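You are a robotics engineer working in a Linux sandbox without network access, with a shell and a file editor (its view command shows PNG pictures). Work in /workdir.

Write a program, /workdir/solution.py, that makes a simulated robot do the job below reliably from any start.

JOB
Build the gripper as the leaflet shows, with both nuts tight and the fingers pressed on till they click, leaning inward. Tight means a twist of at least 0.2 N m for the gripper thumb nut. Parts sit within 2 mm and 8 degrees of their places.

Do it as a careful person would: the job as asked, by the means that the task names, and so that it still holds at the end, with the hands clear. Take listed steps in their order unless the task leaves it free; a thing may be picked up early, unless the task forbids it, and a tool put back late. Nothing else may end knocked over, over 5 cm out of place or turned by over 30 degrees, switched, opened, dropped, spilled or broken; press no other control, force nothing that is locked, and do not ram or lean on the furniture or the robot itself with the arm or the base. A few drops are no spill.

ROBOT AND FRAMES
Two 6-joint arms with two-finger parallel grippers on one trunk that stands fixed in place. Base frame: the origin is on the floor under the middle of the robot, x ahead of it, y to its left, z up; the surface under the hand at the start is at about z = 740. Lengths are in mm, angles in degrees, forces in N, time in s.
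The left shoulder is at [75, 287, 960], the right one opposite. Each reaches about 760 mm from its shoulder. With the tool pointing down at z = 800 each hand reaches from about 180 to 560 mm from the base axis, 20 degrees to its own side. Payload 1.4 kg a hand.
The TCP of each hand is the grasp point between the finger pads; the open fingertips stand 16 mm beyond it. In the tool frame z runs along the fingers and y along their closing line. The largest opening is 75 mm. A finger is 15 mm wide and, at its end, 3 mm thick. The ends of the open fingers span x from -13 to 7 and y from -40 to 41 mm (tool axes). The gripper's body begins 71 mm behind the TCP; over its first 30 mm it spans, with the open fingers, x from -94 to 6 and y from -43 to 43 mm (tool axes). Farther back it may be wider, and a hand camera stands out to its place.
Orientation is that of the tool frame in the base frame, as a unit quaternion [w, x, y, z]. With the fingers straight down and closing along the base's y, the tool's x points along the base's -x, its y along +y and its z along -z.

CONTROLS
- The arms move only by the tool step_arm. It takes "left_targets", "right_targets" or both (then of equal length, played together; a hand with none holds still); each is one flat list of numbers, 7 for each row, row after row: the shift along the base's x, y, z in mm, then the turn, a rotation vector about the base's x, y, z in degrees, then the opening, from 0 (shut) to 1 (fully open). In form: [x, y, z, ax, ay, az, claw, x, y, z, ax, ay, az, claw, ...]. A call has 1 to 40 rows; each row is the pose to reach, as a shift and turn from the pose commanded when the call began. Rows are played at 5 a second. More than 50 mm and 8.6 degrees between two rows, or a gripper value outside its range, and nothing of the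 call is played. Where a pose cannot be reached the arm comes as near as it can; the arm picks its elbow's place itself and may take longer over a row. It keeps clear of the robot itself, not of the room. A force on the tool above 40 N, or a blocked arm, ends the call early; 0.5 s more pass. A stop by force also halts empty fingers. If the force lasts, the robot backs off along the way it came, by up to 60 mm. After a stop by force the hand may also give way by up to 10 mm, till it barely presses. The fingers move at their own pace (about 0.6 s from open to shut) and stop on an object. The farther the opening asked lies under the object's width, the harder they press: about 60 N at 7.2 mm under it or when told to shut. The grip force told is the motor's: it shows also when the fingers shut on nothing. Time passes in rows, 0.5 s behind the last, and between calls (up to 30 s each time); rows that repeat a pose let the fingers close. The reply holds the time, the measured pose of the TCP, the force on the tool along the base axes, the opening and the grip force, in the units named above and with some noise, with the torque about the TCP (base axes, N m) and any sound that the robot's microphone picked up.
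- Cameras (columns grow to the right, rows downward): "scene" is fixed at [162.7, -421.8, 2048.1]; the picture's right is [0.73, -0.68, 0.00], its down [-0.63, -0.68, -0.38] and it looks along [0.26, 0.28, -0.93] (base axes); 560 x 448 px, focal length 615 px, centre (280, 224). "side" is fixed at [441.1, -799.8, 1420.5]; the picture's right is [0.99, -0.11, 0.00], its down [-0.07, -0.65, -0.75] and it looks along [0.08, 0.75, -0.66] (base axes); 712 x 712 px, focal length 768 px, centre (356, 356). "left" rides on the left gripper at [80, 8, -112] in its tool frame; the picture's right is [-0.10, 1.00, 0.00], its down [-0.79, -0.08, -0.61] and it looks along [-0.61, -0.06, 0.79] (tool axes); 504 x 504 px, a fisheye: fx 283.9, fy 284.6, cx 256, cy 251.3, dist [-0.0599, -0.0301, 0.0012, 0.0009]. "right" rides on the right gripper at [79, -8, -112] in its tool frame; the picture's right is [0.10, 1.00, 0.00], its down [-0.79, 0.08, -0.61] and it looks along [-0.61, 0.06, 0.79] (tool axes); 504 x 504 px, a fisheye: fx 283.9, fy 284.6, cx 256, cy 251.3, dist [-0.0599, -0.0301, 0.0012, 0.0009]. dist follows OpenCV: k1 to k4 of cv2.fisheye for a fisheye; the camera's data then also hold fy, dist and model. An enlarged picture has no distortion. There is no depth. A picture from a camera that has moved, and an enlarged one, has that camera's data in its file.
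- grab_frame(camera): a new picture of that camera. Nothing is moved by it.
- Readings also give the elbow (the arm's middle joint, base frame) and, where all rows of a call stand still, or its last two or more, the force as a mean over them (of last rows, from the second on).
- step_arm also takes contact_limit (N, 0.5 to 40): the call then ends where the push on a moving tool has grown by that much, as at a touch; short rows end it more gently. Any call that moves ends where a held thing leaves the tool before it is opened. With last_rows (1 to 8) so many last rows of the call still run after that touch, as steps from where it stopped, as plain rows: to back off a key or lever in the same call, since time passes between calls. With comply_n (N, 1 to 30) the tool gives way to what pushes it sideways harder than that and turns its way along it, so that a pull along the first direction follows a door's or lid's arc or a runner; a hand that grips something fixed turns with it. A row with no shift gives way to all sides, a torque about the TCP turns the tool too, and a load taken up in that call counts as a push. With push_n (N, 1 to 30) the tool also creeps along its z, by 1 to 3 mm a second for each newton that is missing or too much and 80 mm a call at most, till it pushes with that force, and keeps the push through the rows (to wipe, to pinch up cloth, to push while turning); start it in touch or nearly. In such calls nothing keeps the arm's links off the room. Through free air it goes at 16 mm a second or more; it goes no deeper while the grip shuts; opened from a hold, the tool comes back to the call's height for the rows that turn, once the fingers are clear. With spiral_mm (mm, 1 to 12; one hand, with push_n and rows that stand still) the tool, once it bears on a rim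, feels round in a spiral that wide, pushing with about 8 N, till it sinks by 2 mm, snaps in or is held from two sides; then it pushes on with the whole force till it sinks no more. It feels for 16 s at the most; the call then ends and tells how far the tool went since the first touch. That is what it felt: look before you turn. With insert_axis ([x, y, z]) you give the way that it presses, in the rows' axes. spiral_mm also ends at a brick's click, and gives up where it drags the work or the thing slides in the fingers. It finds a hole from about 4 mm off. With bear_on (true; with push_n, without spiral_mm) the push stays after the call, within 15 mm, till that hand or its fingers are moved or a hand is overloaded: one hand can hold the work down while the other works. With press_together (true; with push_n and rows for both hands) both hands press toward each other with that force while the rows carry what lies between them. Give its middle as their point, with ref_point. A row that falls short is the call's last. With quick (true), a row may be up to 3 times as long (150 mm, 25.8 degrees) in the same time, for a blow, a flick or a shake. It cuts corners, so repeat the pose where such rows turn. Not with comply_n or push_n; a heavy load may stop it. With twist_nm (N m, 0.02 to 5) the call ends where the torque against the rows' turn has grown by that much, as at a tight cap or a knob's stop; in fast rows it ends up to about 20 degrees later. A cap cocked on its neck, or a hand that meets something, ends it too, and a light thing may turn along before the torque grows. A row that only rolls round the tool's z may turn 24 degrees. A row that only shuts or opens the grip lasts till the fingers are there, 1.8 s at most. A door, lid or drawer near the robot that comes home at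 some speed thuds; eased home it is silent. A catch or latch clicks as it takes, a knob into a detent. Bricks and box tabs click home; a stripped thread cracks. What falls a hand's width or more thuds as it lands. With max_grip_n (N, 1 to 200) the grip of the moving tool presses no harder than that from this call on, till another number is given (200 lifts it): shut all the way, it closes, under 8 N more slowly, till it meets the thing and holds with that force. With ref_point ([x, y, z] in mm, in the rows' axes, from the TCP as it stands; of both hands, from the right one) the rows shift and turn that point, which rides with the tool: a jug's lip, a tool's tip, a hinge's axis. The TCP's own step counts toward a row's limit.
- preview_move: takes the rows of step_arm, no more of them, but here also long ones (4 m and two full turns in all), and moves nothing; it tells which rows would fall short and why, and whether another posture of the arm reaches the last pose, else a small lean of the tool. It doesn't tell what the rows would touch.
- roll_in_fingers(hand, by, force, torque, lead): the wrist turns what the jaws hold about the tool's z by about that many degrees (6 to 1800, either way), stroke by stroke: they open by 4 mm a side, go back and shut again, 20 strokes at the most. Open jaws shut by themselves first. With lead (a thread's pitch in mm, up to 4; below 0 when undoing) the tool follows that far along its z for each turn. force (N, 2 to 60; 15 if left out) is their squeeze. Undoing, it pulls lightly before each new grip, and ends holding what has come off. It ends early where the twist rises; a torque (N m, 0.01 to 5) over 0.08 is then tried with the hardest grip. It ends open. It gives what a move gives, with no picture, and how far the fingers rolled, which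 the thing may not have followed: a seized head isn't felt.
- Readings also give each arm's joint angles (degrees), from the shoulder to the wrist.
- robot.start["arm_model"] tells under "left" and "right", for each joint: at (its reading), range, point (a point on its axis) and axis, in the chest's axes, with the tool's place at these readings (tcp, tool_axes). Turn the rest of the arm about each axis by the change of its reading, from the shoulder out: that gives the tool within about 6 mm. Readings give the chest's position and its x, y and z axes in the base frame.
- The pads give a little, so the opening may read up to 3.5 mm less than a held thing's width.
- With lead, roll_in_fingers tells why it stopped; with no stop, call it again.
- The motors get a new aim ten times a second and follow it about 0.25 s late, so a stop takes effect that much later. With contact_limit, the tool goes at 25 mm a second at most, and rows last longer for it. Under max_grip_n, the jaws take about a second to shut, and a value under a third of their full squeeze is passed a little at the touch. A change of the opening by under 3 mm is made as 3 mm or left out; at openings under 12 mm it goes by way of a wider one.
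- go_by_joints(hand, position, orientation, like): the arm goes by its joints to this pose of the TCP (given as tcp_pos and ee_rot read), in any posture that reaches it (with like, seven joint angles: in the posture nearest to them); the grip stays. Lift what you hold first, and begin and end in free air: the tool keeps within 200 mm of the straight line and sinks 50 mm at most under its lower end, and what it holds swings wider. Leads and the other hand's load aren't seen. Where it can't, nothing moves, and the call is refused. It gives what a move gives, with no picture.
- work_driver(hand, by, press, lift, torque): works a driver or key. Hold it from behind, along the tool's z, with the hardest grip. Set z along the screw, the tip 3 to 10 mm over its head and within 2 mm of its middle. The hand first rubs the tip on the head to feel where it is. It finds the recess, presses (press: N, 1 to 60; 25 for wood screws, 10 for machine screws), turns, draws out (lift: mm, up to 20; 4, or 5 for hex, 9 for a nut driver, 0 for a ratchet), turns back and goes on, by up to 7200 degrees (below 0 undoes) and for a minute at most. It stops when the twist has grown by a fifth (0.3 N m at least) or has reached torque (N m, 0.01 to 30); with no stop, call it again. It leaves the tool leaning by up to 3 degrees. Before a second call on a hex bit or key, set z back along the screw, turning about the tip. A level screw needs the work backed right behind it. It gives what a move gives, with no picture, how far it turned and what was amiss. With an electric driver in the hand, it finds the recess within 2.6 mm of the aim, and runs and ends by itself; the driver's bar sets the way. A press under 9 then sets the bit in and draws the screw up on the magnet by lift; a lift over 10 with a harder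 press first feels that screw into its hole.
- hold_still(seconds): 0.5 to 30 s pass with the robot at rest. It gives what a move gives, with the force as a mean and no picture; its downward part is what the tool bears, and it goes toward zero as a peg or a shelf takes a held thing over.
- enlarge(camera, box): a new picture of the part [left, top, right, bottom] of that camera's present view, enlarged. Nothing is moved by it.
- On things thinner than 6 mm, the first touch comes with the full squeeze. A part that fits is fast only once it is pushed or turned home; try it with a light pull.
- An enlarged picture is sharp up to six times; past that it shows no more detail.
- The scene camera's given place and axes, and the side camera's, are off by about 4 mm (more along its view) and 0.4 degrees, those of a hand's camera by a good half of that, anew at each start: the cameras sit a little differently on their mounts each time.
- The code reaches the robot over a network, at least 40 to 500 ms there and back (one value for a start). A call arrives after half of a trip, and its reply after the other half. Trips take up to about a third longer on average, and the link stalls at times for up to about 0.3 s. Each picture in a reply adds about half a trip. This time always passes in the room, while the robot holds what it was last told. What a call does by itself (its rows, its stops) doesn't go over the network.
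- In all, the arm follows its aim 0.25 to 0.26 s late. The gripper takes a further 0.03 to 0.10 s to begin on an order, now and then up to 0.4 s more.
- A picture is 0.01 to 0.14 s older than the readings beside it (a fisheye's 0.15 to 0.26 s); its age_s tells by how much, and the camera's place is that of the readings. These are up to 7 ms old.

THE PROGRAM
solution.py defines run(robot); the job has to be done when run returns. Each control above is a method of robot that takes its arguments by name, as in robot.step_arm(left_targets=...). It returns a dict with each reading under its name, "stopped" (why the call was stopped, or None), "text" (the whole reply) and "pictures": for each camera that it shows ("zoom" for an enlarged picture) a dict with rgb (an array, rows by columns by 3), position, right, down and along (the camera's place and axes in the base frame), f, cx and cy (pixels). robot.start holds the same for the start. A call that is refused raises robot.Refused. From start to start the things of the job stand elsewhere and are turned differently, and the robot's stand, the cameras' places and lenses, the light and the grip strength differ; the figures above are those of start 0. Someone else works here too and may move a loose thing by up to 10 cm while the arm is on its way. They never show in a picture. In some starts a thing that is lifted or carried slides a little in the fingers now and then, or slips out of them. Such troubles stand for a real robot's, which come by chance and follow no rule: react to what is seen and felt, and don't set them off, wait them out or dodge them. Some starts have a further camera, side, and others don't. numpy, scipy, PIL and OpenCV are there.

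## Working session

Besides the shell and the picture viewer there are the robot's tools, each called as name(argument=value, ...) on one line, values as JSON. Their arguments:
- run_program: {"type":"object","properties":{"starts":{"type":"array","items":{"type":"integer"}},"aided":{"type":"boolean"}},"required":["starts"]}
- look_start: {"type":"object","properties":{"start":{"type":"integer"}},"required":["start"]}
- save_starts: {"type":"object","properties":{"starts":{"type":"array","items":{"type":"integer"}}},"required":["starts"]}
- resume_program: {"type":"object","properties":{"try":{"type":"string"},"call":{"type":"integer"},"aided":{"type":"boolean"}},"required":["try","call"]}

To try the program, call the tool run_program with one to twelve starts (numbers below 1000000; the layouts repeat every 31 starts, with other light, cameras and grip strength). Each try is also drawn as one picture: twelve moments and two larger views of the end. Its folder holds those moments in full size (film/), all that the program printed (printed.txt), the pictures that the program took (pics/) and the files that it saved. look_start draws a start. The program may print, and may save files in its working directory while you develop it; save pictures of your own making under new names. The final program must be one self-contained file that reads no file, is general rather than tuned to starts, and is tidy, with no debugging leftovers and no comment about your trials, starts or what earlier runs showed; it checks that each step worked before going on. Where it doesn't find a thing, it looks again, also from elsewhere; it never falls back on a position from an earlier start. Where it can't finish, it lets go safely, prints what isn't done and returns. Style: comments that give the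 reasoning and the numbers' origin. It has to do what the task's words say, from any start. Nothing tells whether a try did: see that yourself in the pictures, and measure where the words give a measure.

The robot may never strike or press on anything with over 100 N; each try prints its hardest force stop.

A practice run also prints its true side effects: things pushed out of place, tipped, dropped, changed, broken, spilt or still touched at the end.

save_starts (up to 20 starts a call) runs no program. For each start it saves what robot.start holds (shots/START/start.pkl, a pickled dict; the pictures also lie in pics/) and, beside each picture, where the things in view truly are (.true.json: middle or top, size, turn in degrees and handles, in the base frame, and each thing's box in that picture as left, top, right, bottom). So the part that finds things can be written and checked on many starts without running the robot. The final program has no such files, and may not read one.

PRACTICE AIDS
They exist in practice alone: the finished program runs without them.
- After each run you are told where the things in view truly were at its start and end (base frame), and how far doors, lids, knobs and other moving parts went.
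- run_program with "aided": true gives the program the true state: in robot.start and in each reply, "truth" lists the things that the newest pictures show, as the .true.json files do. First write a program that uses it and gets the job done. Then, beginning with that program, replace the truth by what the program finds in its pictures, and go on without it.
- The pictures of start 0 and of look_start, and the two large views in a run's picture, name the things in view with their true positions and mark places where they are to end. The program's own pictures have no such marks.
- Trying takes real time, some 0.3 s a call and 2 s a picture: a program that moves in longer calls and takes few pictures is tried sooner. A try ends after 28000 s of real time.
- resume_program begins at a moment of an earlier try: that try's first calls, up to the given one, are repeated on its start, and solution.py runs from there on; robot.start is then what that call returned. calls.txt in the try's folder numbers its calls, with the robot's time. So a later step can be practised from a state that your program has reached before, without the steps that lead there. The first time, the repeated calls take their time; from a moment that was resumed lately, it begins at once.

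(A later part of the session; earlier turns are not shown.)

```bash
cd /workdir; cat src/j_plan.py src/h_grasp.py src/d_parts.py
```

```text
from i_scene import *
# ---------------------------------------------------------------------------------------------
# Planning: which hand takes a part how, and where it is put down on the way if it has to be
# regripped, turned over or passed to the other hand
# ---------------------------------------------------------------------------------------------
TRANSFER_COST = 12.0      # in the units of Arm.strain
SPOTS = [(x, side * y) for side in (1, -1) for x, y in ((340, 190), (310, 280), (345, 350))] \
    + [(450, 0)]
HAND_CORNERS = np.vstack([apply(place, shape.corners) for shape, place in hand_shapes(np.eye(4), 0)])
ON_JAW = np.arange(len(HAND_CORNERS)) < len(HAND_CORNERS) - len(PALM.corners) - len(CAMERA_ARM.corners)


def lowest(tools, openings):
    """The height of the hand's lowest corner, and of its lowest corner behind the jaws' ends."""
    up = tools[..., 2, :3]
    heights = up @ HAND_CORNERS.T - np.abs(up[..., 1:2]) * np.asarray(openings)[..., None] / 2 * ON_JAW
    heights = heights + tools[..., 2, 3:]
    return heights.min(-1), heights[..., HAND_CORNERS[:, 2] < -40].min(-1)


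def tilt_of(tools):
    return np.degrees(np.arccos(np.clip(-tools[..., 2, 2], -1, 1)))


def way_out(tool):
    """Up, as nearly as the jaws can go without rubbing on what lies between them."""
    return unit(Z - tool[:3, 1] * tool[2, 1])


def posture_costs(arm, tools, widths, floor, rise, most_tilt=62):
    """What it costs to grip at these tool poses and to rise from there; inf where it can't be done."""
    costs = np.full(tools.shape[:-2], np.inf)
    ends, backs = lowest(tools, np.minimum(widths + 8, MOST_OPENING))
    tilts = tilt_of(tools)
    fine = (ends > floor + 0.9) & (backs > floor + 5) & (tilts < most_tilt + 0.5)
    raised = tools[fine]
    raised[:, 2, 3] += rise
    offsets = arm.offsets
    costs[fine] = (np.maximum(arm.strain(tools[fine], offsets), arm.strain(raised, offsets))
                   + tilts[fine] / 15 + np.maximum(floor + 2.2 - ends[fine], 0)
                   + np.maximum(floor + 12 - backs[fine], 0) / 3)
    return costs


def best_opening(tool, width, obstacles):
    """The opening that leaves the most room to both the part and its neighbours, and that room."""
    margins = [min(margin, (MOST_OPENING - width) / 2) for margin in (8, 5.5, 3.5, 2.5)]
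    room, margin = -np.inf, None
    for trial in margins:
        if min(trial, 6) > room:
            left = min(trial, clearance(hand_shapes(tool, width + 2 * trial), obstacles, 6))
            room, margin = max((room, margin), (left, trial), key=lambda pair: pair[0])
    return width + 2 * margin, room


def crowding(tool, width, obstacles):
    room = best_opening(tool, width, obstacles)[1]
    return np.inf if room < 0.8 else 1.5 * max(4.5 - room, 0) + 4 * max(2 - room, 0)


class Transfer:
    """One pick and place. alike is the turn that makes the thing's pose the one meant here; goal
    is the number of the goal that is reached, or None if the thing is only laid down, at place."""

    def __init__(self, thing, arm, alike, grasp, width, pinch, goal, place, cost):
        self.thing, self.arm, self.alike, self.grasp, self.width = thing, arm, alike, grasp, width
        self.pinch, self.axis = pinch
        self.goal, self.place, self.cost = goal, place, cost


def free_spots(scene, thing):
    room = Shape([cylinder(0, 0, 2 * max(thing.shape.radius, 45) + 20, 0, 60)], pitch=10)
    others = scene.obstacles(thing, *scene.children(thing))
    return [p for p in SPOTS if clearance([(room, level(*p, MAT_Z))], others, 1) > 0]


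def waypoints(scene, thing, finishing):
    """For each arm and grasp: the least cost of going on by way of a free spot on the mat, and the
    pose in which the part is then let go. finishing is the cost of going straight to the goal."""
    kind = thing.kind
    grasps, widths, costs, _, _, beside = kind.grasps
    spots = free_spots(scene, thing)
    # A round part on its side might roll away, so it is only ever stood on an end.
    rests = [rest for rest in kind.rests if not kind.is_round or abs(rest[2, 2]) > 0.9]
    places = np.array([level(*spot, MAT_Z, yaw) @ rest
                       for spot in spots for rest in rests for yaw in range(0, 360, 15)])
    tools = places[:, None] @ grasps
    taking = np.array([posture_costs(arm, tools, widths, MAT_Z, 30) for arm in scene.arms])
    # Where the jaws reach under the part, it is let go up to 5 mm over the mat.
    drops = np.clip(MAT_Z + 2.2 - lowest(tools, np.minimum(widths + 8, MOST_OPENING))[0], 0, 5)
    tools[..., 2, 3] += drops
    laying = np.array([posture_costs(arm, tools, widths, MAT_Z, 30) for arm in scene.arms]) + drops
    # A part that is let go 10 degrees off its rest drops onto it; some can't be turned over otherwise.
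    choices = np.c_[np.arange(len(grasps)), beside]
    onward = np.full(finishing.shape, np.inf)
    for _ in range(3):
        rest_of_way = (taking + (costs + np.minimum(finishing, onward))[:, None]).min((0, 2))
        total = laying + rest_of_way[:, None] + TRANSFER_COST
        tipped = total.min(1)[:, choices] + [0, 8, 8]
        onward = tipped.min(2)
    used = choices[np.arange(len(grasps)), tipped.argmin(2)]
    where = np.take_along_axis(total.argmin(1), used, 1)
    return onward, tools[where, used] @ np.linalg.inv(grasps)


def plan(scene, thing, goals, rise):
    """The first transfer of the cheapest way to one of the goals, which are entered from rise mm
    above. None if there is no way."""
    kind, arms = thing.kind, scene.arms
    grasps, widths, costs, pinches, firm, _ = kind.grasps
    others = scene.obstacles(thing)
    picks, puts = (thing.pose @ kind.alike)[:, None] @ grasps, np.array(goals)[:, None] @ grasps
    floor = scene.floor(apply(thing.pose, thing.shape.middle))
    picking = np.array([posture_costs(arm, picks, widths, floor, 25) for arm in arms]) + costs
    putting = np.array([posture_costs(arm, puts, widths, MAT_Z, rise + 15, kind.tilt) for arm in arms])
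    putting += np.where(firm, tilt_of(puts) / 8, np.inf)
    known = {}

    def checked(costs_of_arms, tools, which, grasp):
        """Adds the cost of nearness to other things, which takes time, and so only when asked."""
        key = (id(tools), which, grasp)
        if key in known:
            return True
        known[key] = crowding(tools[which, grasp], widths[grasp], others)
        costs_of_arms[:, which, grasp] += known[key]
        return False

    def cheapest(onward):
        while True:
            total = picking.min(1) + np.minimum(putting.min(1), onward)
            arm, grasp = np.unravel_index(total.argmin(), total.shape)
            if not np.isfinite(total[arm, grasp]):
                return None
            source, goal = picking[arm, :, grasp].argmin(), putting[arm, :, grasp].argmin()
            if putting[arm, goal, grasp] > onward[arm, grasp]:
                goal = None
            if checked(picking, picks, source, grasp) and (goal is None or checked(putting, puts, goal, grasp)):
                return total[arm, grasp], arm, source, grasp, goal

    best, places = cheapest(np.full((2, len(grasps)), np.inf)), None
    if best is None or best[0] > TRANSFER_COST + 4:
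        for arm, goal, grasp in np.argwhere(putting < putting.min() + 8)[:400]:
            checked(putting, puts, goal, grasp)
        onward, places = waypoints(scene, thing, putting.min(1))
        best = cheapest(onward)
    if best is None:
        return None
    cost, arm, source, grasp, goal = best
    return Transfer(thing, arms[arm], kind.alike[source], grasps[grasp], widths[grasp], pinches[grasp], goal,
                    places[arm, grasp] if goal is None else goals[goal], cost)


def within_reach(arm, tool):
    """The pose, drawn toward the shoulder as far as the elbow needs."""
    for _ in range(30):
        if arm.chain.inverse(tool)[1] - max(arm.offsets[2], 0) > 17:
            break
        tool = shifted(tool, 5 * unit((arm.chain.shoulder - tool[:3, 3]) * [1, 1, 0]))
    return tool


def travel(scene, arm, tool, opening=None, pace=1.0):
    """From free air to free air: up no higher than needed, so that a part that slips falls gently,
    over by the joints, and down."""
    held = scene.children(arm)
    load = [part for thing in held for part in scene.shapes_of(thing, thing.local)]
    obstacles = scene.obstacles(*held, *(part for thing in held for part in scene.children(thing)))
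    tops = [apply(place, shape.corners)[:, 2].max() for shape, place in obstacles]
    width = max(arm.width, opening or 0)

    def room(at, enough):
        shapes = hand_shapes(at, width) + [(shape, at @ place) for shape, place in load]
        low = min(apply(place, shape.corners)[:, 2].min() for shape, place in shapes)
        near = [obstacle for obstacle, top in zip(obstacles, tops) if top > low - enough]
        return min(low - MAT_Z - TRAY_FLOOR, clearance(shapes, near, enough))

    start = arm.pose
    lower, upper = sorted((start[2, 3], tool[2, 3]))
    for height in (lower, *(upper + 20 * np.arange(10))):
        ends = [within_reach(arm, shifted(p, Z * max(height - p[2, 3], 0))) for p in (start, tool)]
        first, last = (arm.joints_for(p) for p in ends)
        count = int(max(norm(gap(*ends)[:3]) / 12, np.abs(last - first).max() / 5)) + 2
        # At speed the tool strays some 8 mm from its path; near the ends it is slow and may have
        # less room.
        shares = sorted(np.linspace(0, 1, count + 1)[1:-1], key=lambda s: abs(s - 0.5))
        needs = [min(16, 7 + 3 * count * min(s, 1 - s)) for s in shares]
        if all(room(arm.links(first + (last - first) * s)[-1], need) >= need for s, need in zip(shares, needs)):
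            break
    goal = arm.joints_for(tool)
    easing = [first + (last - first) * s for s in (0.5 / count, 1 - 0.5 / count)]
    # A heavy load hangs some 25 mm under the aim, so the aim keeps its lead.
    lead = (arm.aim - arm.q) * (arm.load > 0)
    arm.play(lead + [first, first, *easing, last, last, (last + goal) / 2, goal], opening, pace, rest=1)


from g_arm import *
# ---------------------------------------------------------------------------------------------
# How each part can be held, how it can lie, and which of its poses look and fit alike
# ---------------------------------------------------------------------------------------------
MAT_Z = 740.0
LEANS = (0, 4, -4, 7, -7, 10, -10)


def turns(count, flip=False):
    about_z = [level(0, 0, 0, 360 * k / count) for k in range(count)]
    return about_z + [p @ pose(Z * flip, rot(X * 180)) for p in about_z if flip]


class Kind:
    """A kind of part. Each hold is (point between two faces, closing axis, width, depths that the
    jaws' ends may reach beyond that point, leans of the closing axis, cost). force is the grip in N,
    tilt the most that the tool may be off the upright when the part is built in. The lesser holds
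    are off its middle or weak, and only serve to move it."""

    def __init__(self, name, alike, weight_at, force, tilt, holds, lesser=(), mass=0.0):
        self.name, self.shape, self.alike, self.mass = name, SHAPES[name], np.array(alike), mass
        self.weight_at, self.force, self.tilt = np.array(weight_at, float), force, tilt
        self.holds, self.firm = holds + list(lesser), len(holds)
        self.is_round = len(alike) >= 16
        self._grasps = self._rests = None

    @property
    def grasps(self):
        """Tool poses in the part's frame, with their widths, costs, pinched points, firmness, and
        for each the two grasps that come 10 degrees further round (itself where there is none)."""
        if self._grasps is None:
            found, numbers = [], {}
            for hold, (point, axis, width, depths, leans, cost) in enumerate(self.holds):
                first = -Z if abs(axis @ Z) < 0.5 else X
                for side, depth, lean, step in product((1, -1), depths, leans, range(36)):
                    along = rot(axis * 10 * step) @ first
                    turn = np.c_[np.cross(side * axis, along), side * axis, along]
                    straight = pose(point - turn @ [PAD_X, 0, JAW_END - depth], turn)
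                    # With a lean, the higher jaw still has to reach that depth.
                    deeper = width / 2 * abs(np.tan(np.radians(lean)))
                    tool = turned(straight, turn[:, 0] * lean, np.array(point, float))
                    tool = shifted(tool, tool[:3, 2] * deeper)
                    if clearance(hand_shapes(straight, width + 7), [(self.shape, np.eye(4))], 2) >= 1.5:
                        numbers[hold, side, depth, lean, step] = len(found)
                        found.append((tool, width, cost + abs(lean) / 2 + depths.index(depth),
                                      (point, axis), hold < self.firm))
            beside = [[numbers.get((*key[:4], (key[4] + by) % 36), number) for by in (-1, 1)]
                      for key, number in numbers.items()]
            self._grasps = [np.array(column, float) for column in zip(*found)] + [np.array(beside)]
        return self._grasps

    @property
    def rests(self):
        """The poses in which it lies still on z = 0, with its weight over the origin; upright first."""
        if self._rests is None:
            corners, self._rests = self.shape.corners, []
            downs = [-Z, Z] + ([X] if self.is_round else list(Solid(corners).normals))
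            for down in downs:
                lie = Rotation.align_vectors([-Z], [down])[0].as_matrix()
                points = (corners - self.weight_at) @ lie.T
                foot = points[points[:, 2] < points[:, 2].min() + 0.05, :2]
                rolls = self.is_round and down is X
                if not rolls and (np.linalg.matrix_rank(foot - foot[0], 0.1) < 2
                                  or ConvexHull(foot).equations[:, 2].max() > 0.12 * points[:, 2].min()):
                    continue
                known = [(rest @ self.alike)[:, 2, :3] for rest in self._rests]
                if not any((ups @ lie[2]).max() > 0.999 for ups in known):
                    self._rests.append(pose(-lie @ self.weight_at - Z * points[:, 2].min(), lie))
        return self._rests


BETWEEN_TEETH = rot(Z * 11.25) @ Y
KINDS = {kind.name: kind for kind in (
    Kind("body", turns(1), (0, 0, 22), 60, 35,
         [((0, 0, 26), Y, 58, (9, 5), LEANS, 0)], mass=0.85),
    Kind("servo", turns(1), (0, 0, 18), 30, 20,
         [((0, 0, 31), Y, 20, (3.5,), (0,), 0), ((0, 0, 31), X, 40, (3.5,), (0,), 3)],
         [((0, 0, 19), Y, 20, (5,), (0,), 2), ((0, 0, 19), X, 40, (5,), (0,), 3)]),
    Kind("spacer", turns(24, 12), (0, 0, 6), 25, 20,
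         [((0, 0, 6), Y, 16, (3.5, 2), (0,), 0)]),
    Kind("frame", turns(2), (0, 0, 7), 40, 20,
         [((0, 0, 10), Y, 58, (6, 2), LEANS, 0)],
         [((0, y, 13), Y, 6.6, (4.5,), LEANS, 2) for y in (-25.7, 25.7)]),
    Kind("pinion", turns(16, 10), (0, 0, 5), 25, 20,
         [((0, 0, 5), BETWEEN_TEETH, 26.5, (2.5, 1), (0,), 0)]),
    Kind("slider", turns(1), (-13, 10, 8), 30, 20,
         [((0, 0, 25), Y, 12, (4.5,), (0,), 0), ((0, 0, 25), X, 10.8, (4.5,), (0,), 0)],
         [((0, 7, 5), Y, 30, (2.5,), (0,), 4), ((-22, 18, 5), Z, 10, (2,), (0,), 4)]),
    Kind("cover", turns(2), (0, 0, 2.9), 40, 10,
         [((0, 0, 2.9), Y, 58, (1.6,), LEANS, 0)],
         [((x, y, 2.9), Y, 21.5, (4, 1.6), LEANS, 2) for x in (-26.8, 26.8) for y in (-18.25, 18.25)]),
    Kind("nut", turns(24), (0, 0, 8), 30, 1,
         [((0, 0, 9), Y, 25.3, (4.5,), (0,), 0)]),
    Kind("finger", turns(1), (-3, 0, 22), 50, 20,
         [((-5, 0, 28), Y, 20, (8,), (0,), 0)],
         [((-8, 0, 47), X, 6, (8, 4.5), (0,), 1), ((0, 0, 10), X, 18, (5,), (0,), 3)]),
    Kind("tip", turns(2), (0, 0, 14), 20, 20,
         [((0, 0, 16), Y, 21, (8, 4), (0,), 0), ((0, 0, 16), X, 13, (8, 4), (0,), 3)]),
)}
from c_view import *
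# ---------------------------------------------------------------------------------------------
# The kit. Sizes in mm, measured by fitting these shapes to enlarged pictures of the parts.
# Each frame has z up as the part is built in, with its origin in the part's underside.
# ---------------------------------------------------------------------------------------------
STUD_X = 66.0
TOOTH_PITCH = np.pi * 1.5      # module 1.5: the pinion has 16 teeth and is 27 mm across


def plate(height, holes):
    """The guide frame and the cover share the body's outline and its two stud holes."""
    for_studs = [cylinder(x, 0, 8.8, 0, height) for x in (-STUD_X, STUD_X)]
    return Shape([box(-76, 76, -29, 29, 0, height, 4, 0.3)], holes + for_studs, pitch=3)


def slider():
    """Its origin lies under the post; the rack runs toward -x."""
    teeth = [Prism([[x - 1.7, 13.87], [x - 0.5, 10.5], [x + 0.5, 10.5], [x + 1.7, 13.87]], 0, 10)
             for x in -9.55 - TOOTH_PITCH * np.arange(9)]
    return Shape([box(-7, 7, -8, 13.87, 0, 10), box(-51, 7, 13.87, 22, 0, 10),
                  box(-6.6, 6.6, -7, 7, 10, 17.8, 0.8, 0.8),
                  box(-5.4, 5.4, -6, 6, 17.8, 30.8, 1, 1)] + teeth, pitch=1.5)


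def pinion():
    tooth = [[9.6, -1.55], [13.4, -0.52], [13.4, 0.52], [9.6, 1.55]]
    teeth = [Prism(tooth, 0, 10, frame=level(0, 0, 0, 22.5 * k)) for k in range(16)]
    return Shape([cylinder(0, 0, 20.25, 0, 10)] + teeth, [cylinder(0, 0, 6.3, 0, 10)], pitch=2.5)


def finger():
    """Its origin lies under the socket; it leans toward -x."""
    on_edge = pose(turn=np.c_[X, Z, -Y])
    bend = [[-9, 20], [9, 20], [-2, 36], [-14, 36], [-14, 30]]
    return Shape([box(-9, 9, -10, 10, 0, 20, 0.4, 0.3), Prism(bend, -10, 10, 0, 0.3, on_edge),
                  box(-11, -5, -7, 7, 36, 57, 1, 1)], [box(-5.8, 5.8, -6.4, 6.4, 0, 14)],
                 [box(-9, 9, -10, 10, 14.1, 14.11)], pitch=1.5)


def tip():
    """Ribs stand out of its wide faces, and a groove runs round under its top."""
    return Shape([box(-6.55, 6.55, -10.5, 10.5, 0, 26, 1.6, 1.6),
                  box(-6.8, 6.8, -8.3, 8.3, 3.5, 23.4, 1.15, 1.15)], [box(-3.3, 3.3, -7.3, 7.3, 0, 22)],
                 [box(-6.55, 6.55, -10.5, 10.5, 22.8, 22.81, 1.6)], pitch=1.5)


SHAPES = {
    "body": Shape([box(-76, 76, -29, 29, 8, 40, 4, 0.3), cylinder(0, 0, 83.8, 0.3, 7.3, 0.8)]
                  + [cylinder(x, 0, 7.85, 40, 88.3, 1.6) for x in (-STUD_X, STUD_X)],
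                  [box(-30.4, 10.4, -10.4, 10.4, 16, 40)], pitch=3),
    "servo": Shape([box(-20, 20, -10, 10, 0, 35.7, 1, 1), cylinder(10, 0, 5.8, 35.7, 52, 1.5)],
                   seams=[box(-20.1, 20.1, -10.1, 10.1, 12.3, 24.2, 1)]),
    "spacer": Shape([cylinder(0, 0, 16, 0, 12, 0.5)], [cylinder(0, 0, 8.8, 0, 12)]),
    "frame": plate(16.5, [box(-41, 41, -22.4, 22.4, 6, 16.5), cylinder(0, 0, 9, 0, 6)]),
    "pinion": pinion(),
    "slider": slider(),
    "cover": plate(5.8, [box(x, x + 29.6, -7.5, 7.5, 0, 5.8) for x in (-41.6, 12)]),
    "nut": Shape([cylinder(0, 0, 25.3, 4, 14), cylinder(0, 0, 14, 0, 4)],
                 [cylinder(0, 0, 9.6, 9, 14)]),
    "finger": finger(),
    "tip": tip(),
    "tray": Shape([box(-120, 120, -125, 125, 0, 12, 10, 1)],
                  [box(-117, 117, -122, 122, 4, 12, 8)], pitch=6),
}

# The robot's hand in its tool frame, measured the same way.
MOST_OPENING = 75.0
JAW_END = 16.0       # the jaws end this far beyond the TCP
PAD_X = -1.0         # the middle of their ends


def jaw(side, sections, pitch):
    """Sections are (z, back x, front x, thickness); the pad lies in y = 0."""
    rings = [[[x, side * y, z] for x in (back, front) for y in (0, thick)]
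             for z, back, front, thick in sections]
    return Shape([Solid(a + b) for a, b in zip(rings, rings[1:])], pitch=pitch)


JAW_SECTIONS = [(JAW_END, -5.8, 5.4, 2.65), (-10.6, -26.3, 6.3, 7.4), (-50, -51.7, 6.3, 23.6)]
JAWS = {side: jaw(side, JAW_SECTIONS, 2) for side in (-1, 1)}
JAW_ROOTS = {side: jaw(side, [(-44, -48, 7, 21), (-58, -94, 7, 25), (-71, -94, 7, 25)], 12)
             for side in (-1, 1)}
PALM = Shape([box(-94, 8, -50, 50, -105, -62), box(-94, -10, -34, 34, -200, -105)], pitch=12)
CAMERA_ARM = Shape([box(70, 104, -24, 24, -137, -102), box(-10, 70, -12, 12, -138, -112)], pitch=12)


def hand_shapes(tool, opening):
    """The hand as a list of (shape, pose)."""
    jaws = [(shapes[side], tool @ pose(Y * side * opening / 2))
            for shapes in (JAWS, JAW_ROOTS) for side in (-1, 1)]
    return jaws + [(PALM, tool), (CAMERA_ARM, tool)]
```

```bash
cd /workdir; cat src/i_scene.py src/e_kin.py src/f_belief.py dev.py lg.sh lv.sh lz.sh tl.sh ov.sh
```

```text
from h_grasp import *
# ---------------------------------------------------------------------------------------------
# The things on the table, and how they are measured with a camera
# ---------------------------------------------------------------------------------------------
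KIT = {"body": 1, "servo": 1, "spacer": 2, "frame": 1, "pinion": 1, "slider": 2, "cover": 1, "nut": 2,
       "finger": 2, "tip": 2}
TRAY_FLOOR = 4.0
RIM = Shape([box(-120, 120, -125, 125, 0, 12)], [box(-116, 116, -121, 121, -1, 13)], pitch=4)
# In the right tray the cover lies on two rails, 8 mm over the floor.
RAILS_Y, RAILS_HIGH = 72.0, 8.0
RAILS = Shape([box(x - 3, x + 3, RAILS_Y - 27, RAILS_Y + 27, 4, 4 + RAILS_HIGH) for x in (-50, 50)], pitch=4)
# Room kept free round the leaflet, which leans back 30 degrees behind the trays, and the robot's stand.
KEEP_OUT = [(Shape([Solid([[x, y, z] for x, z in ((688, 740), (900, 740), (900, 1105))
                           for y in (-600, 600)])], pitch=60), np.eye(4)),
            (Shape([box(-100, STAND_X, -600, 600, 700, STAND_Z)], pitch=60), np.eye(4))]
WALL = Shape([box(0, 900, 0, 50, 0, 600)], pitch=60)


class NotSeen(Trouble):
    pass


class Thing(Frame):
    """A part or a tray. Its parent is None (it lies loose), an arm, or the body it is built into."""

    def __init__(self, belief, name):
        super().__init__(belief, None, np.eye(4), np.eye(6))
        self.name, self.shape, self.kind = name, SHAPES[name], KINDS.get(name)
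        self.is_lost = True
        # Blur and shading shift its outline by some 0.2 mm, alike in picture after picture. So it
        # looks nearer or farther than it is by a share, which is an unknown too.
        self.swell_doubt = doubts(0.2 / self.shape.half.mean())
        self.swell = belief.add(self.swell_doubt)

    def hand_over(self, *arguments):
        super().hand_over(*arguments)
        self.belief.fade(self.swell, 0.6, (1 - 0.6 ** 2) * self.swell_doubt)

    def sliding(self, mm, degrees):
        """The doubt of a thing that lies flat: it may be shifted and turned, but not tipped."""
        is_spinning = self.kind and self.kind.is_round and self.name != "pinion"
        axes = carried(pose(turn=self.pose[:3, :3].T))
        doubt = axes @ doubts(mm, mm, 0.05, 0.05, 0.05, degrees) @ axes.T
        return doubt * np.outer(*[[1, 1, 1, 1, 1, 0.001 if is_spinning else 1]] * 2) + 1e-6 * np.eye(6)

    def lay(self, place, mm, degrees):
        self.put(None, place, np.eye(6))
        self.put(None, place, self.sliding(mm, degrees))
        self.is_lost = False

    def lose(self):
        self.put(None, self.pose, np.eye(6))
        self.is_lost = True

    def distrust(self):
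        """A loose thing is to be looked for anew; one that is built in can't have gone far."""
        if self.parent is None:
            self.lose()


class Scene:
    def __init__(self, robot):
        self.robot, self.belief = robot, Belief()
        self.arms = [Arm(robot, hand, self.belief) for hand in ("left", "right")]
        self.arms[0].other, self.arms[1].other = self.arms[::-1]
        self.onlookers = [Onlooker(robot, name, self.belief)
                          for name in ("scene", "side") if name in robot.start["pictures"]]
        self.trays, self.fixtures = [Thing(self.belief, "tray") for _ in range(2)], list(KEEP_OUT)
        self.kit = [Thing(self.belief, name) for name, count in KIT.items() for _ in range(count)]
        self.body, self.seats = self.kit[0], {}

    @property
    def things(self):
        """The parts whose places are known."""
        return [thing for thing in self.kit if not thing.is_lost]

    @property
    def lost(self):
        return [thing for thing in self.kit if thing.is_lost]

    def children(self, parent):
        return [thing for thing in self.things if thing.parent is parent]

    def shapes_of(self, thing, place):
        """A thing and what is built into it as a list of (shape, pose), were it at that place."""
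        return [(thing.shape, place)] + [(t.shape, place @ t.local) for t in self.children(thing)]

    def floor(self, point, name=None):
        """The height of what a loose thing lies on there."""
        if name == "cover" and norm(apply(inv(self.trays[1].pose), point)[:2] - [0, RAILS_Y]) < 30:
            return MAT_Z + TRAY_FLOOR + RAILS_HIGH
        for tray in self.trays:
            if np.all(np.abs(apply(inv(tray.pose), point)[:2]) < tray.shape.half[:2]):
                return MAT_Z + TRAY_FLOOR
        return MAT_Z

    def obstacles(self, *but):
        things = [thing for thing in self.kit if not thing.is_lost or thing is self.body]
        return ([(thing.shape, thing.pose) for thing in things if thing not in but]
                + [(RIM, tray.pose) for tray in self.trays] + [(RAILS, self.trays[1].pose)] + self.fixtures)

    def relation(self, camera, thing):
        """The pose in which the thing's middle seems to lie in the camera's frame, and its rates."""
        at = thing.pose @ pose(thing.shape.middle)
        where, rates = inv(camera.pose) @ at, thing.rates(at) - camera.rates(at)
        rates[:3, thing.swell] = (where[:3, 3] @ where[:3, :3])[:, None]
        return shifted(where, where[:3, 3] * self.belief.mean[thing.swell]), rates

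    def measure(self, camera, pictures, thing, company=(), stray=None, least=0.3, loose=0.0):
        """Fits a thing, with others that keep their places to it within loose mm, and learns from
        that. stray is the doubt of a jump that it may have made. Returns the fit, or None."""
        where, rates = self.relation(camera, thing)
        to_middle = inv(thing.pose @ pose(thing.shape.middle))
        parts = [(t.shape, to_middle @ t.pose) for t in (thing, *company)]
        screens = [(t.shape, t.pose) for t in self.things if t is not thing and t not in company]
        if camera.parent:
            screens += hand_shapes(camera.parent.pose, camera.parent.width)[:-1]
        screens = [(shape, where @ to_middle @ place) for shape, place in screens]
        # The shapes are true to about 0.12 mm, which a small thing turns into much doubt about its
        # distance and its angles.
        error = 0.12 + loose
        size = max(norm(apply(place, shape.middle)) + shape.radius for shape, place in parts)
        view = unit(inv(where)[:3, 3])
        noise = block_diag(error ** 2 * (np.eye(3) + np.outer(view, view) * (norm(where[:3, 3]) / size / 2) ** 2),
                           np.degrees(error / size) ** 2 * np.eye(3))
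        doubt = rates @ self.belief.cov @ rates.T + noise
        fit = locate(pictures, where, parts, screens, doubt, np.zeros(3))
        jumped = False
        if stray is not None:
            wider = doubt + rates[:, thing.span] @ stray @ rates[:, thing.span].T
            other = locate(pictures, where, parts, screens, wider, np.zeros(3))
            jumped = other.quality > fit.quality + 0.03 + 3 / max(other.count, 1)
            fit = other if jumped else fit
        if fit.quality < least or fit.count < 12:
            return None
        if jumped:
            thing.blur(stray)
        self.belief.learn(lambda: self.relation(camera, thing), noise, fit)
        return fit

    def calibrate_mount(self, arm):
        """Finds how the hand's camera sits, from the open jaws in its picture."""
        tool = Frame(self.belief, arm, np.eye(4), 1e-9 * np.eye(6))
        tool.shape, tool.swell = Shape([box(-1, 1, -1, 1, -1, 1)]), self.belief.add(doubts(0.002))
        jaws = hand_shapes(np.eye(4), arm.width)[:2]
        ends = apply(arm.pose, [[0, y * (arm.width / 2 + 8), z] for y in (-1, 1) for z in (16, -35)])
        pictures = [arm.zoom(ends)]
        where, rates = self.relation(arm.camera, tool)
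        noise = doubts(0.15, 0.1, 0.15, 0.1, 0.1, 0.1)
        screens = [(Shape([box(-94, 10, -62, 62, -250, -48)], pitch=60), where)]
        fit = locate(pictures, where, jaws, screens, rates @ self.belief.cov @ rates.T + noise, np.zeros(3))
        if fit.quality > 0.3:
            self.belief.learn(lambda: self.relation(arm.camera, tool), noise, fit)
        return fit


from d_parts import *
# ---------------------------------------------------------------------------------------------
# The arm's kinematics as its motors read it, from robot.start["arm_model"]
# ---------------------------------------------------------------------------------------------
JOINTS = [0, 1, 3, 4, 5, 6]      # the third of the seven listed joints is fixed


class Chain:
    """Base yaw, three parallel pitch joints, a wrist swing and a roll."""

    def __init__(self, start, hand):
        model = start["arm_model"][hand]
        chest = np.array(start["chest position"], float).round()
        self.at = np.array(model["at"], float)[JOINTS]
        self.limits = np.array(model["range"], float)[JOINTS]
        self.points = np.array(model["point"], float)[JOINTS] + chest
        self.axes = unit(np.array(model["axis"], float)[JOINTS])
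        turn = Rotation.from_matrix(np.array(model["tool_axes"]).T).as_matrix()
        self.tool = pose(model["tcp"] + chest, turn)
        self.shoulder = np.r_[self.points[0, :2], self.points[1, 2]]
        self.wrist = self.points[5] + self.axes[5] * (self.axes[5] @ (self.points[4] - self.points[5]))

    def links(self, q, flaws=np.zeros((7, 6))):
        """The poses of the six links (on their joints, with the base's axes at the start) and of
        the tool. flaws displaces each of them."""
        motion, out = np.eye(4), []
        for j in range(6):
            turn = rot(flaws[j, 3:]) @ rot(self.axes[j] * (q[j] - self.at[j]))
            out.append(motion @ pose(self.points[j] + flaws[j, :3]))
            motion = out[-1] @ pose(-turn @ self.points[j], turn)
        return out + [motion @ self.tool @ displaced(flaws[6])]

    def forward(self, q):
        return self.links(q)[-1]

    def jacobian(self, links, at):
        """How the frame at moves, in its own axes, for each degree of a joint."""
        back = inv(at)
        return np.stack([carried(back @ link)[:, 3:] @ axis
                         for link, axis in zip(links, self.axes)], 1)

    def inverse(self, tools):
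        """For one tool pose or many: the joint angles, with the elbow up, and how far the elbow
        is bent (0 where the pose is out of reach)."""
        up, pitch, swing, roll = self.axes[[0, 1, 4, 5]]
        motion = tools @ inv(self.tool)
        wrist = motion[..., :3, :3] @ self.wrist + motion[..., :3, 3] - self.shoulder
        ahead = np.cross(pitch, Z)
        heading = np.arctan2(wrist[..., 1], wrist[..., 0])
        ahead_now = np.stack([np.cos(heading), np.sin(heading), 0 * heading], -1)
        roll_now = motion[..., :3, :3] @ roll
        aside = np.sum(roll_now * np.cross(Z, ahead_now), -1)
        swung = (np.arcsin(np.clip(aside, -1, 1)) - np.arcsin(roll @ pitch)) \
            * np.sign(np.cross(swing, roll) @ pitch)

        # In the arm's plane, points are complex numbers and a pitch is a factor of length 1.
        def in_plane(v, ahead=ahead):
            return np.sum(v * ahead, -1) - 1j * v[..., 2]

        upper, elbow, lower = (in_plane(p - self.shoulder) for p in self.points[1:4])
        pitched = in_plane(roll_now, ahead_now) / in_plane(roll)
        pitched = pitched / np.maximum(np.abs(pitched), 1e-9)
        span = in_plane(wrist, ahead_now) - pitched * in_plane(self.wrist - self.points[3]) - upper
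        a, b = elbow - upper, lower - elbow
        bend = np.arccos(np.clip((np.abs(span) ** 2 - abs(a) ** 2 - abs(b) ** 2)
                                 / (2 * abs(a * b)), -1, 1))
        at_elbow = bend - np.angle(b / a)
        at_shoulder = np.angle(span / (a + b * np.exp(1j * at_elbow)))
        swing_now = pitched * in_plane(swing)
        swing_now = swing_now.real[..., None] * ahead_now - swing_now.imag[..., None] * Z
        rolled = motion[..., :3, :3] @ swing
        changes = [(heading - np.arctan2(ahead[1], ahead[0])) * up[2], at_shoulder, at_elbow,
                   np.angle(pitched) - at_shoulder - at_elbow, swung,
                   np.arctan2(np.sum(np.cross(swing_now, rolled) * roll_now, -1),
                              np.sum(swing_now * rolled, -1))]
        middle = self.limits.mean(1)
        return wrap(self.at + np.degrees(np.stack(changes, -1)) - middle) + middle, np.degrees(bend)


from e_kin import *
# ---------------------------------------------------------------------------------------------
# What is known only roughly (the arms' flaws, the cameras' mounts, the things' places) is held in
# one extended Kalman filter, so that every picture improves all that it bears on.
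# ---------------------------------------------------------------------------------------------
class Belief:
    def __init__(self):
        self.mean, self.cov = np.zeros(0), np.zeros((0, 0))

    def add(self, doubt):
        """Makes room for more unknowns and tells where they are."""
        first = len(self.mean)
        self.mean, self.cov = np.r_[self.mean, np.zeros(len(doubt))], block_diag(self.cov, doubt)
        return slice(first, len(self.mean))

    def fade(self, span, kept, doubt):
        """Some unknowns have drifted: a share of their values is kept, and doubt is added."""
        kept = np.broadcast_to(kept, len(doubt))
        self.mean[span] *= kept
        self.cov[span] *= kept[:, None]
        self.cov[:, span] *= kept
        self.cov[span, span] += doubt

    def replace(self, span, rates, doubt):
        """Some unknowns give way to new ones, which depend on all the old ones by these rates."""
        shared = rates @ self.cov
        self.cov[span], self.cov[:, span] = shared, shared.T
        self.cov[span, span] = shared @ rates.T + doubt
        self.mean[span] = 0

    def learn(self, relation, noise, fit):
        """Takes in a fit. relation() gives the expected pose in the camera's frame and its rates."""
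        before = self.mean.copy()
        for _ in range(3):
            where, rates = relation()
            doubt = rates @ self.cov @ rates.T + noise
            gain = self.cov @ np.linalg.solve(doubt, rates).T
            miss = gap(np.eye(4), inv(where) @ fit.where)
            self.mean = before + gain @ (miss + rates @ (self.mean - before))
        left = np.linalg.inv(np.linalg.inv(doubt) + fit.information)
        self.cov = self.cov - gain @ (doubt - left) @ gain.T
        self.cov = (self.cov + self.cov.T) / 2


class Frame:
    """A pose that rides with a parent (None: the room) and is known within some doubt."""

    def __init__(self, belief, parent, local, doubt):
        self.belief, self.span = belief, belief.add(doubt)
        self.parent, self.nominal = parent, local

    def put(self, parent, local, doubt):
        self.parent, self.nominal = parent, local
        self.belief.fade(self.span, 0.0, doubt)

    def hand_over(self, parent, place, kept, doubt):
        """It now lies at that place of the room and rides with another parent. kept maps its old
        error against that parent to the new one, and doubt is added, both in the room's axes."""
        axes = carried(pose(turn=place[:3, :3]))
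        rates = self.rates(place) - (parent.rates(place) if parent else 0)
        self.belief.replace(self.span, axes.T @ kept @ axes @ rates, axes.T @ doubt @ axes)
        self.parent, self.nominal = parent, inv(parent.pose) @ place if parent else place

    def in_own_axes(self, doubt, about):
        """A doubt that is given in the room's axes, with its turns about a point of the room."""
        rates = carried(inv(self.pose) @ pose(about))
        return rates @ doubt @ rates.T

    def blur(self, doubt):
        self.belief.fade(self.span, 1.0, doubt)

    @property
    def local(self):
        return self.nominal @ displaced(self.belief.mean[self.span])

    @property
    def pose(self):
        return self.parent.pose @ self.local if self.parent else self.local

    def rates(self, at):
        """How a frame that rides with this one, and now lies at that pose, moves with the unknowns."""
        out = self.parent.rates(at) if self.parent else np.zeros((6, len(self.belief.mean)))
        out[:, self.span] += carried(inv(at) @ self.pose)
        return out


"""Development harness: logging, overlays, checkpoints."""
import sys, os, time, pickle, traceback
os.environ.setdefault('OMP_NUM_THREADS','1'); os.environ.setdefault('OPENBLAS_NUM_THREADS','1')
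sys.path.insert(0,'/workdir/src'); sys.path.insert(0,'/workdir')
import importlib, glob
MODS=[importlib.import_module(os.path.basename(f)[:-3]) for f in sorted(glob.glob('/workdir/src/[a-z]_*.py'))]
globals().update({k:v for k,v in vars(MODS[-1]).items() if not k.startswith('__')})
import truth as TR
cv2.setNumThreads(1)
np.set_printoptions(precision=2,suppress=True,linewidth=200)
STATE={'calls':0,'t0':time.time(),'pic':0,'time':0,'truth':None,'log':None}
def fmt(w):
    if isinstance(w,(float,np.floating)): return '%.2f'%w
    if isinstance(w,np.ndarray): return '['+' '.join('%.2f'%v for v in w.ravel())+']'
    return str(w)
def note(*words):
    if STATE['log'] is None: STATE['log']=open('log.txt','a')
    STATE['log'].write('%d t%.0f r%.0f '%(STATE['calls'],STATE['time'],time.time()-STATE['t0'])+' '.join(map(fmt,words))+'\n'); STATE['log'].flush()
for m in MODS: m.note=note
class Proxy:
    def __init__(s,robot): s.__dict__['robot']=robot; s.__dict__['start']=robot.start; s.__dict__['Refused']=robot.Refused
    def __getattr__(s,name):
        f=getattr(s.robot,name)
        def call(**k):
            r=f(**k); STATE['calls']+=1; STATE['time']=r.get('time_s',STATE['time'])
            if r.get('truth'): STATE['truth']=r['truth']
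            if name in('step_arm','hold_still'):
                for line in r['text'].split('\n'):
                    if not line.startswith(("stops so far","left_","right_","chest",'time_s','stopped','left joints allow','right joints allow')) and line.strip(): note('  TEXT',line[:260])
            if r.get('stopped'): note('  STOP',r['stopped'])
            return r
        return call
def overlay(picture,where,parts,screens,name,label=''):
    im=cv2.cvtColor(picture.rgb,cv2.COLOR_RGB2BGR).copy(); e=Edges(picture,where,parts,screens)
    if len(e):
        px,_=e.project(where); sure=e.match(where,1.3)[2]
        for p,s in zip(px,sure): cv2.circle(im,tuple(int(round(v*4)) for v in p),4,(0,255,0) if s>0.3 else (255,0,255),-1,cv2.LINE_AA,2)
    cv2.putText(im,label,(4,im.shape[0]-8),0,0.6,(0,255,255),2)
    os.makedirs('ov',exist_ok=True); cv2.imwrite('ov/%s.jpg'%name,im)
_measure=Scene.measure
def measure(self,camera,pictures,thing,company=(),stray=None,*a,**k):
    before=inv(camera.pose)@thing.pose@pose(thing.shape.middle); t=time.process_time()
    fit=_measure(self,camera,pictures,thing,company,stray,*a,**k)
    after=inv(camera.pose)@thing.pose@pose(thing.shape.middle); STATE['pic']+=1; seems=self.relation(camera,thing)[0]
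    R=camera.pose[:3,:3]; g=gap(before,after); g=np.r_[R@g[:3],R@g[3:]]
    rates=self.relation(camera,thing)[1]; Rt=thing.pose[:3,:3]; sd=np.sqrt(np.diag(Rt@rates[:3]@self.belief.cov@rates[:3].T@Rt.T))
    note('  m%d'%STATE['pic'],thing.name,'+%d'%len(company),'held' if isinstance(thing.parent,Arm) else '', 'q %.2f n %d'%(fit.quality,fit.count) if fit else 'NONE','d',g,'sd',sd,'sw %.1f%%'%(100*self.belief.mean[thing.swell][0]),'cpu %.1f'%(time.process_time()-t))
    to=inv(camera.pose); parts=[(t.shape,inv(after)@to@t.pose) for t in (thing,*company)]
    screens=[(t.shape,to@t.pose) for t in self.things if t is not thing and t not in company]
    if isinstance(camera.parent,Arm): screens+=[(s,to@p) for s,p in hand_shapes(camera.parent.pose,camera.parent.width)[:-1]]
    overlay(pictures[0],seems,parts,[(sh,seems@inv(after)@p) for sh,p in screens],'%04d'%STATE['pic'],'%d %s %s'%(STATE['pic'],thing.name,'%.2f'%fit.quality if fit else 'NONE'))
    return fit
Scene.measure=measure
_play=Arm.play
def play(self,*a,**k):
    p0=self.pose; aim0=self.chain.forward(self.aim)
    try: return _play(self,*a,**k)
    finally:
        with open('joints.txt','a') as f: f.write('%d %d %.2f '%(STATE['calls'],self.side,STATE['time'])+' '.join('%.3f'%v for v in (*self.q,*self.aim,*self.reply[self.hand+'_wrist_force'],*self.reply[self.hand+'_wrist_torque']))+'\n')
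        if STATE.get('verbose',True):
            p=self.pose; note('    ',self.hand[0],'at',p[:3,3],'moved',gap(p0,p),'aim+',gap(aim0,self.chain.forward(self.aim))[:3],'lead',gap(self.chain.forward(self.q),self.chain.forward(self.aim))[:3],'w %.1f'%self.width,'F',np.array(self.reply[self.hand+'_wrist_force']),'T',np.array(self.reply[self.hand+'_wrist_torque']))
Arm.play=play
class Pick(pickle.Pickler):
    def persistent_id(s,o):
        if isinstance(o,Proxy): return 'robot'
        if isinstance(o,Kind): return 'kind:'+o.name
        if isinstance(o,Shape):
            for n,sh in SHAPES.items():
                if sh is o: return 'shape:'+n
def checkpoint(obj,label=''):
    os.makedirs('ck',exist_ok=True)
    with open('ck/%05d.pkl'%STATE['calls'],'wb') as f: Pick(f).dump((obj,{k:STATE[k] for k in('calls','pic','time')}))
    note('CHECKPOINT',STATE['calls'],label)
def restore(robot,run,call):
    class Un(pickle.Unpickler):
        def persistent_load(s,p):
            return robot if p=='robot' else KINDS[p[5:]] if p.startswith('kind:') else SHAPES[p[6:]]
    obj,st=Un(open('/workdir/runs/%s/ck/%05d.pkl'%(run,call),'rb')).load(); STATE.update(st); return obj
def layout_of(robot):
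    """Which of the saved layouts this start is (by the arms' start poses)."""
    best=[]
    for t in robot.start['truth']:
        if t['name']=='gripper body': c=np.array(t['centre'])
    for s in range(31):
        b=[t for t in TR.all_truth(s) if t['name']=='gripper body'][0]; best.append(norm(np.array(b['centre'])-c)+abs(wrap(b['yaw']-[t for t in robot.start['truth'] if t['name']=='gripper body'][0]['yaw'])))
    return int(np.argmin(best))
def true_gap(thing):
    """Nearest true thing of that name against the belief."""
    best=None
    for t in STATE['truth'] or []:
        if TR.NAMES.get(t['name'])==thing.name:
            d=norm(np.array(t['centre'])-apply(thing.pose,thing.shape.middle))
            if best is None or d<best[0]: best=(d,t)
    if best: note('  TRUTH',thing.name,best[1]['centre'],'yaw',best[1]['yaw'],'tilt',best[1]['tilt'],'z',best[1]['foot_top_z'],'belief',apply(thing.pose,thing.shape.middle),'yaw',yaw_of(thing.pose),'tilt',angle_between(thing.pose[:3,2],Z))
def mark(scene,label): checkpoint(scene,label)
for m in MODS: m.mark=mark
def aided_scene(robot):
    sc=Scene(robot); s=layout_of(robot); note('layout',s)
    TR.fill(sc,TR.all_truth(s),0.6,1.0); return sc
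def named(sc,name,parent=False): return [t for t in sc.things if t.name==name and (parent is False or t.parent is parent)]
def guarded(f):
    def run(robot):
        try: f(Proxy(robot))
        except Exception as e:
            note('EXC',traceback.format_exc()); print(repr(e)[:200])
        note('END'); print('calls',STATE['calls'],'real %.0f'%(time.time()-STATE['t0']),'cpu %.0f'%time.process_time())
    return run
#!/bin/bash
# usage: lg.sh run [from_call to_call] ; without moves
grep -v '^[0-9]* t[0-9]* r[0-9]*      [lr] at' runs/$1/log.txt | awk -v a=${2:-0} -v b=${3:-999999} '($1>=a && $1<=b) || $1 !~ /^[0-9]+$/' | grep -v "stops so far" | sed 's/ cpu [0-9.]*//; s/  */ /g'
#!/bin/bash
awk -v a=${2:-0} -v b=${3:-999999} '($1>=a && $1<=b)' runs/$1/log.txt | grep -v "stops so far" | sed 's/ cpu [0-9.]*//; s/  */ /g; s/ T \[.*//; s/\(\.[0-9]\)[0-9]/\1/g; s/ t[0-9]* r[0-9]*//'
#!/bin/bash
# compact moves: call, position, lead, force
./lv.sh "$@" | sed -E 's/ moved \[[^]]*\]//; s/ sd \[.*//; s/ [lr] at//' | cut -c1-130
#!/bin/bash
# usage: tl.sh run... ; insertion history
for r in "$@"; do echo == $r; python - runs/$r/log.txt <<'P'
import sys,re
out=''
for l in open(sys.argv[1]):
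    w=l.split()
    if len(w)<5: continue
    v=[float(x) for x in re.findall(r'-?\d+\.\d+',l)]
    if w[3]=='touched':
        if not out: out='%s %s'%(w[0],w[4])
        out+=' (%.1f %.1f %.1f)'%tuple(v[:3])
    elif w[3]=='BUILT': print(out,'=>',w[5][0],'[%.1f %.1f %.1f | %.1f]'%(*v[:3],v[5]),'click'*(w[-1]=='True')); out=''
    elif w[3]=='TROUBLE': print(out,'TROUBLE',w[0],' '.join(w[4:14])); out=''
    elif w[3]=='CENTRE' or w[3:5]==['NUT','END']: print(out,' '.join(w[3:])[:150]); out=''
P
done
#!/bin/bash
# usage: ov.sh run cols scale n1 n2 ...
r=$1; c=$2; s=$3; shift 3; f=""; for n in "$@"; do f="$f runs/$r/ov/$(printf %04d $n).jpg"; done
python - $c $s $f <<'P'
import sys,cv2; sys.path.insert(0,'/workdir')
from mont import montage
ims=[cv2.resize(cv2.imread(f),(600,600),interpolation=cv2.INTER_AREA) for f in sys.argv[3:]]
montage(ims,int(sys.argv[1]),'/workdir/pics/m.png',float(sys.argv[2]))
P
```

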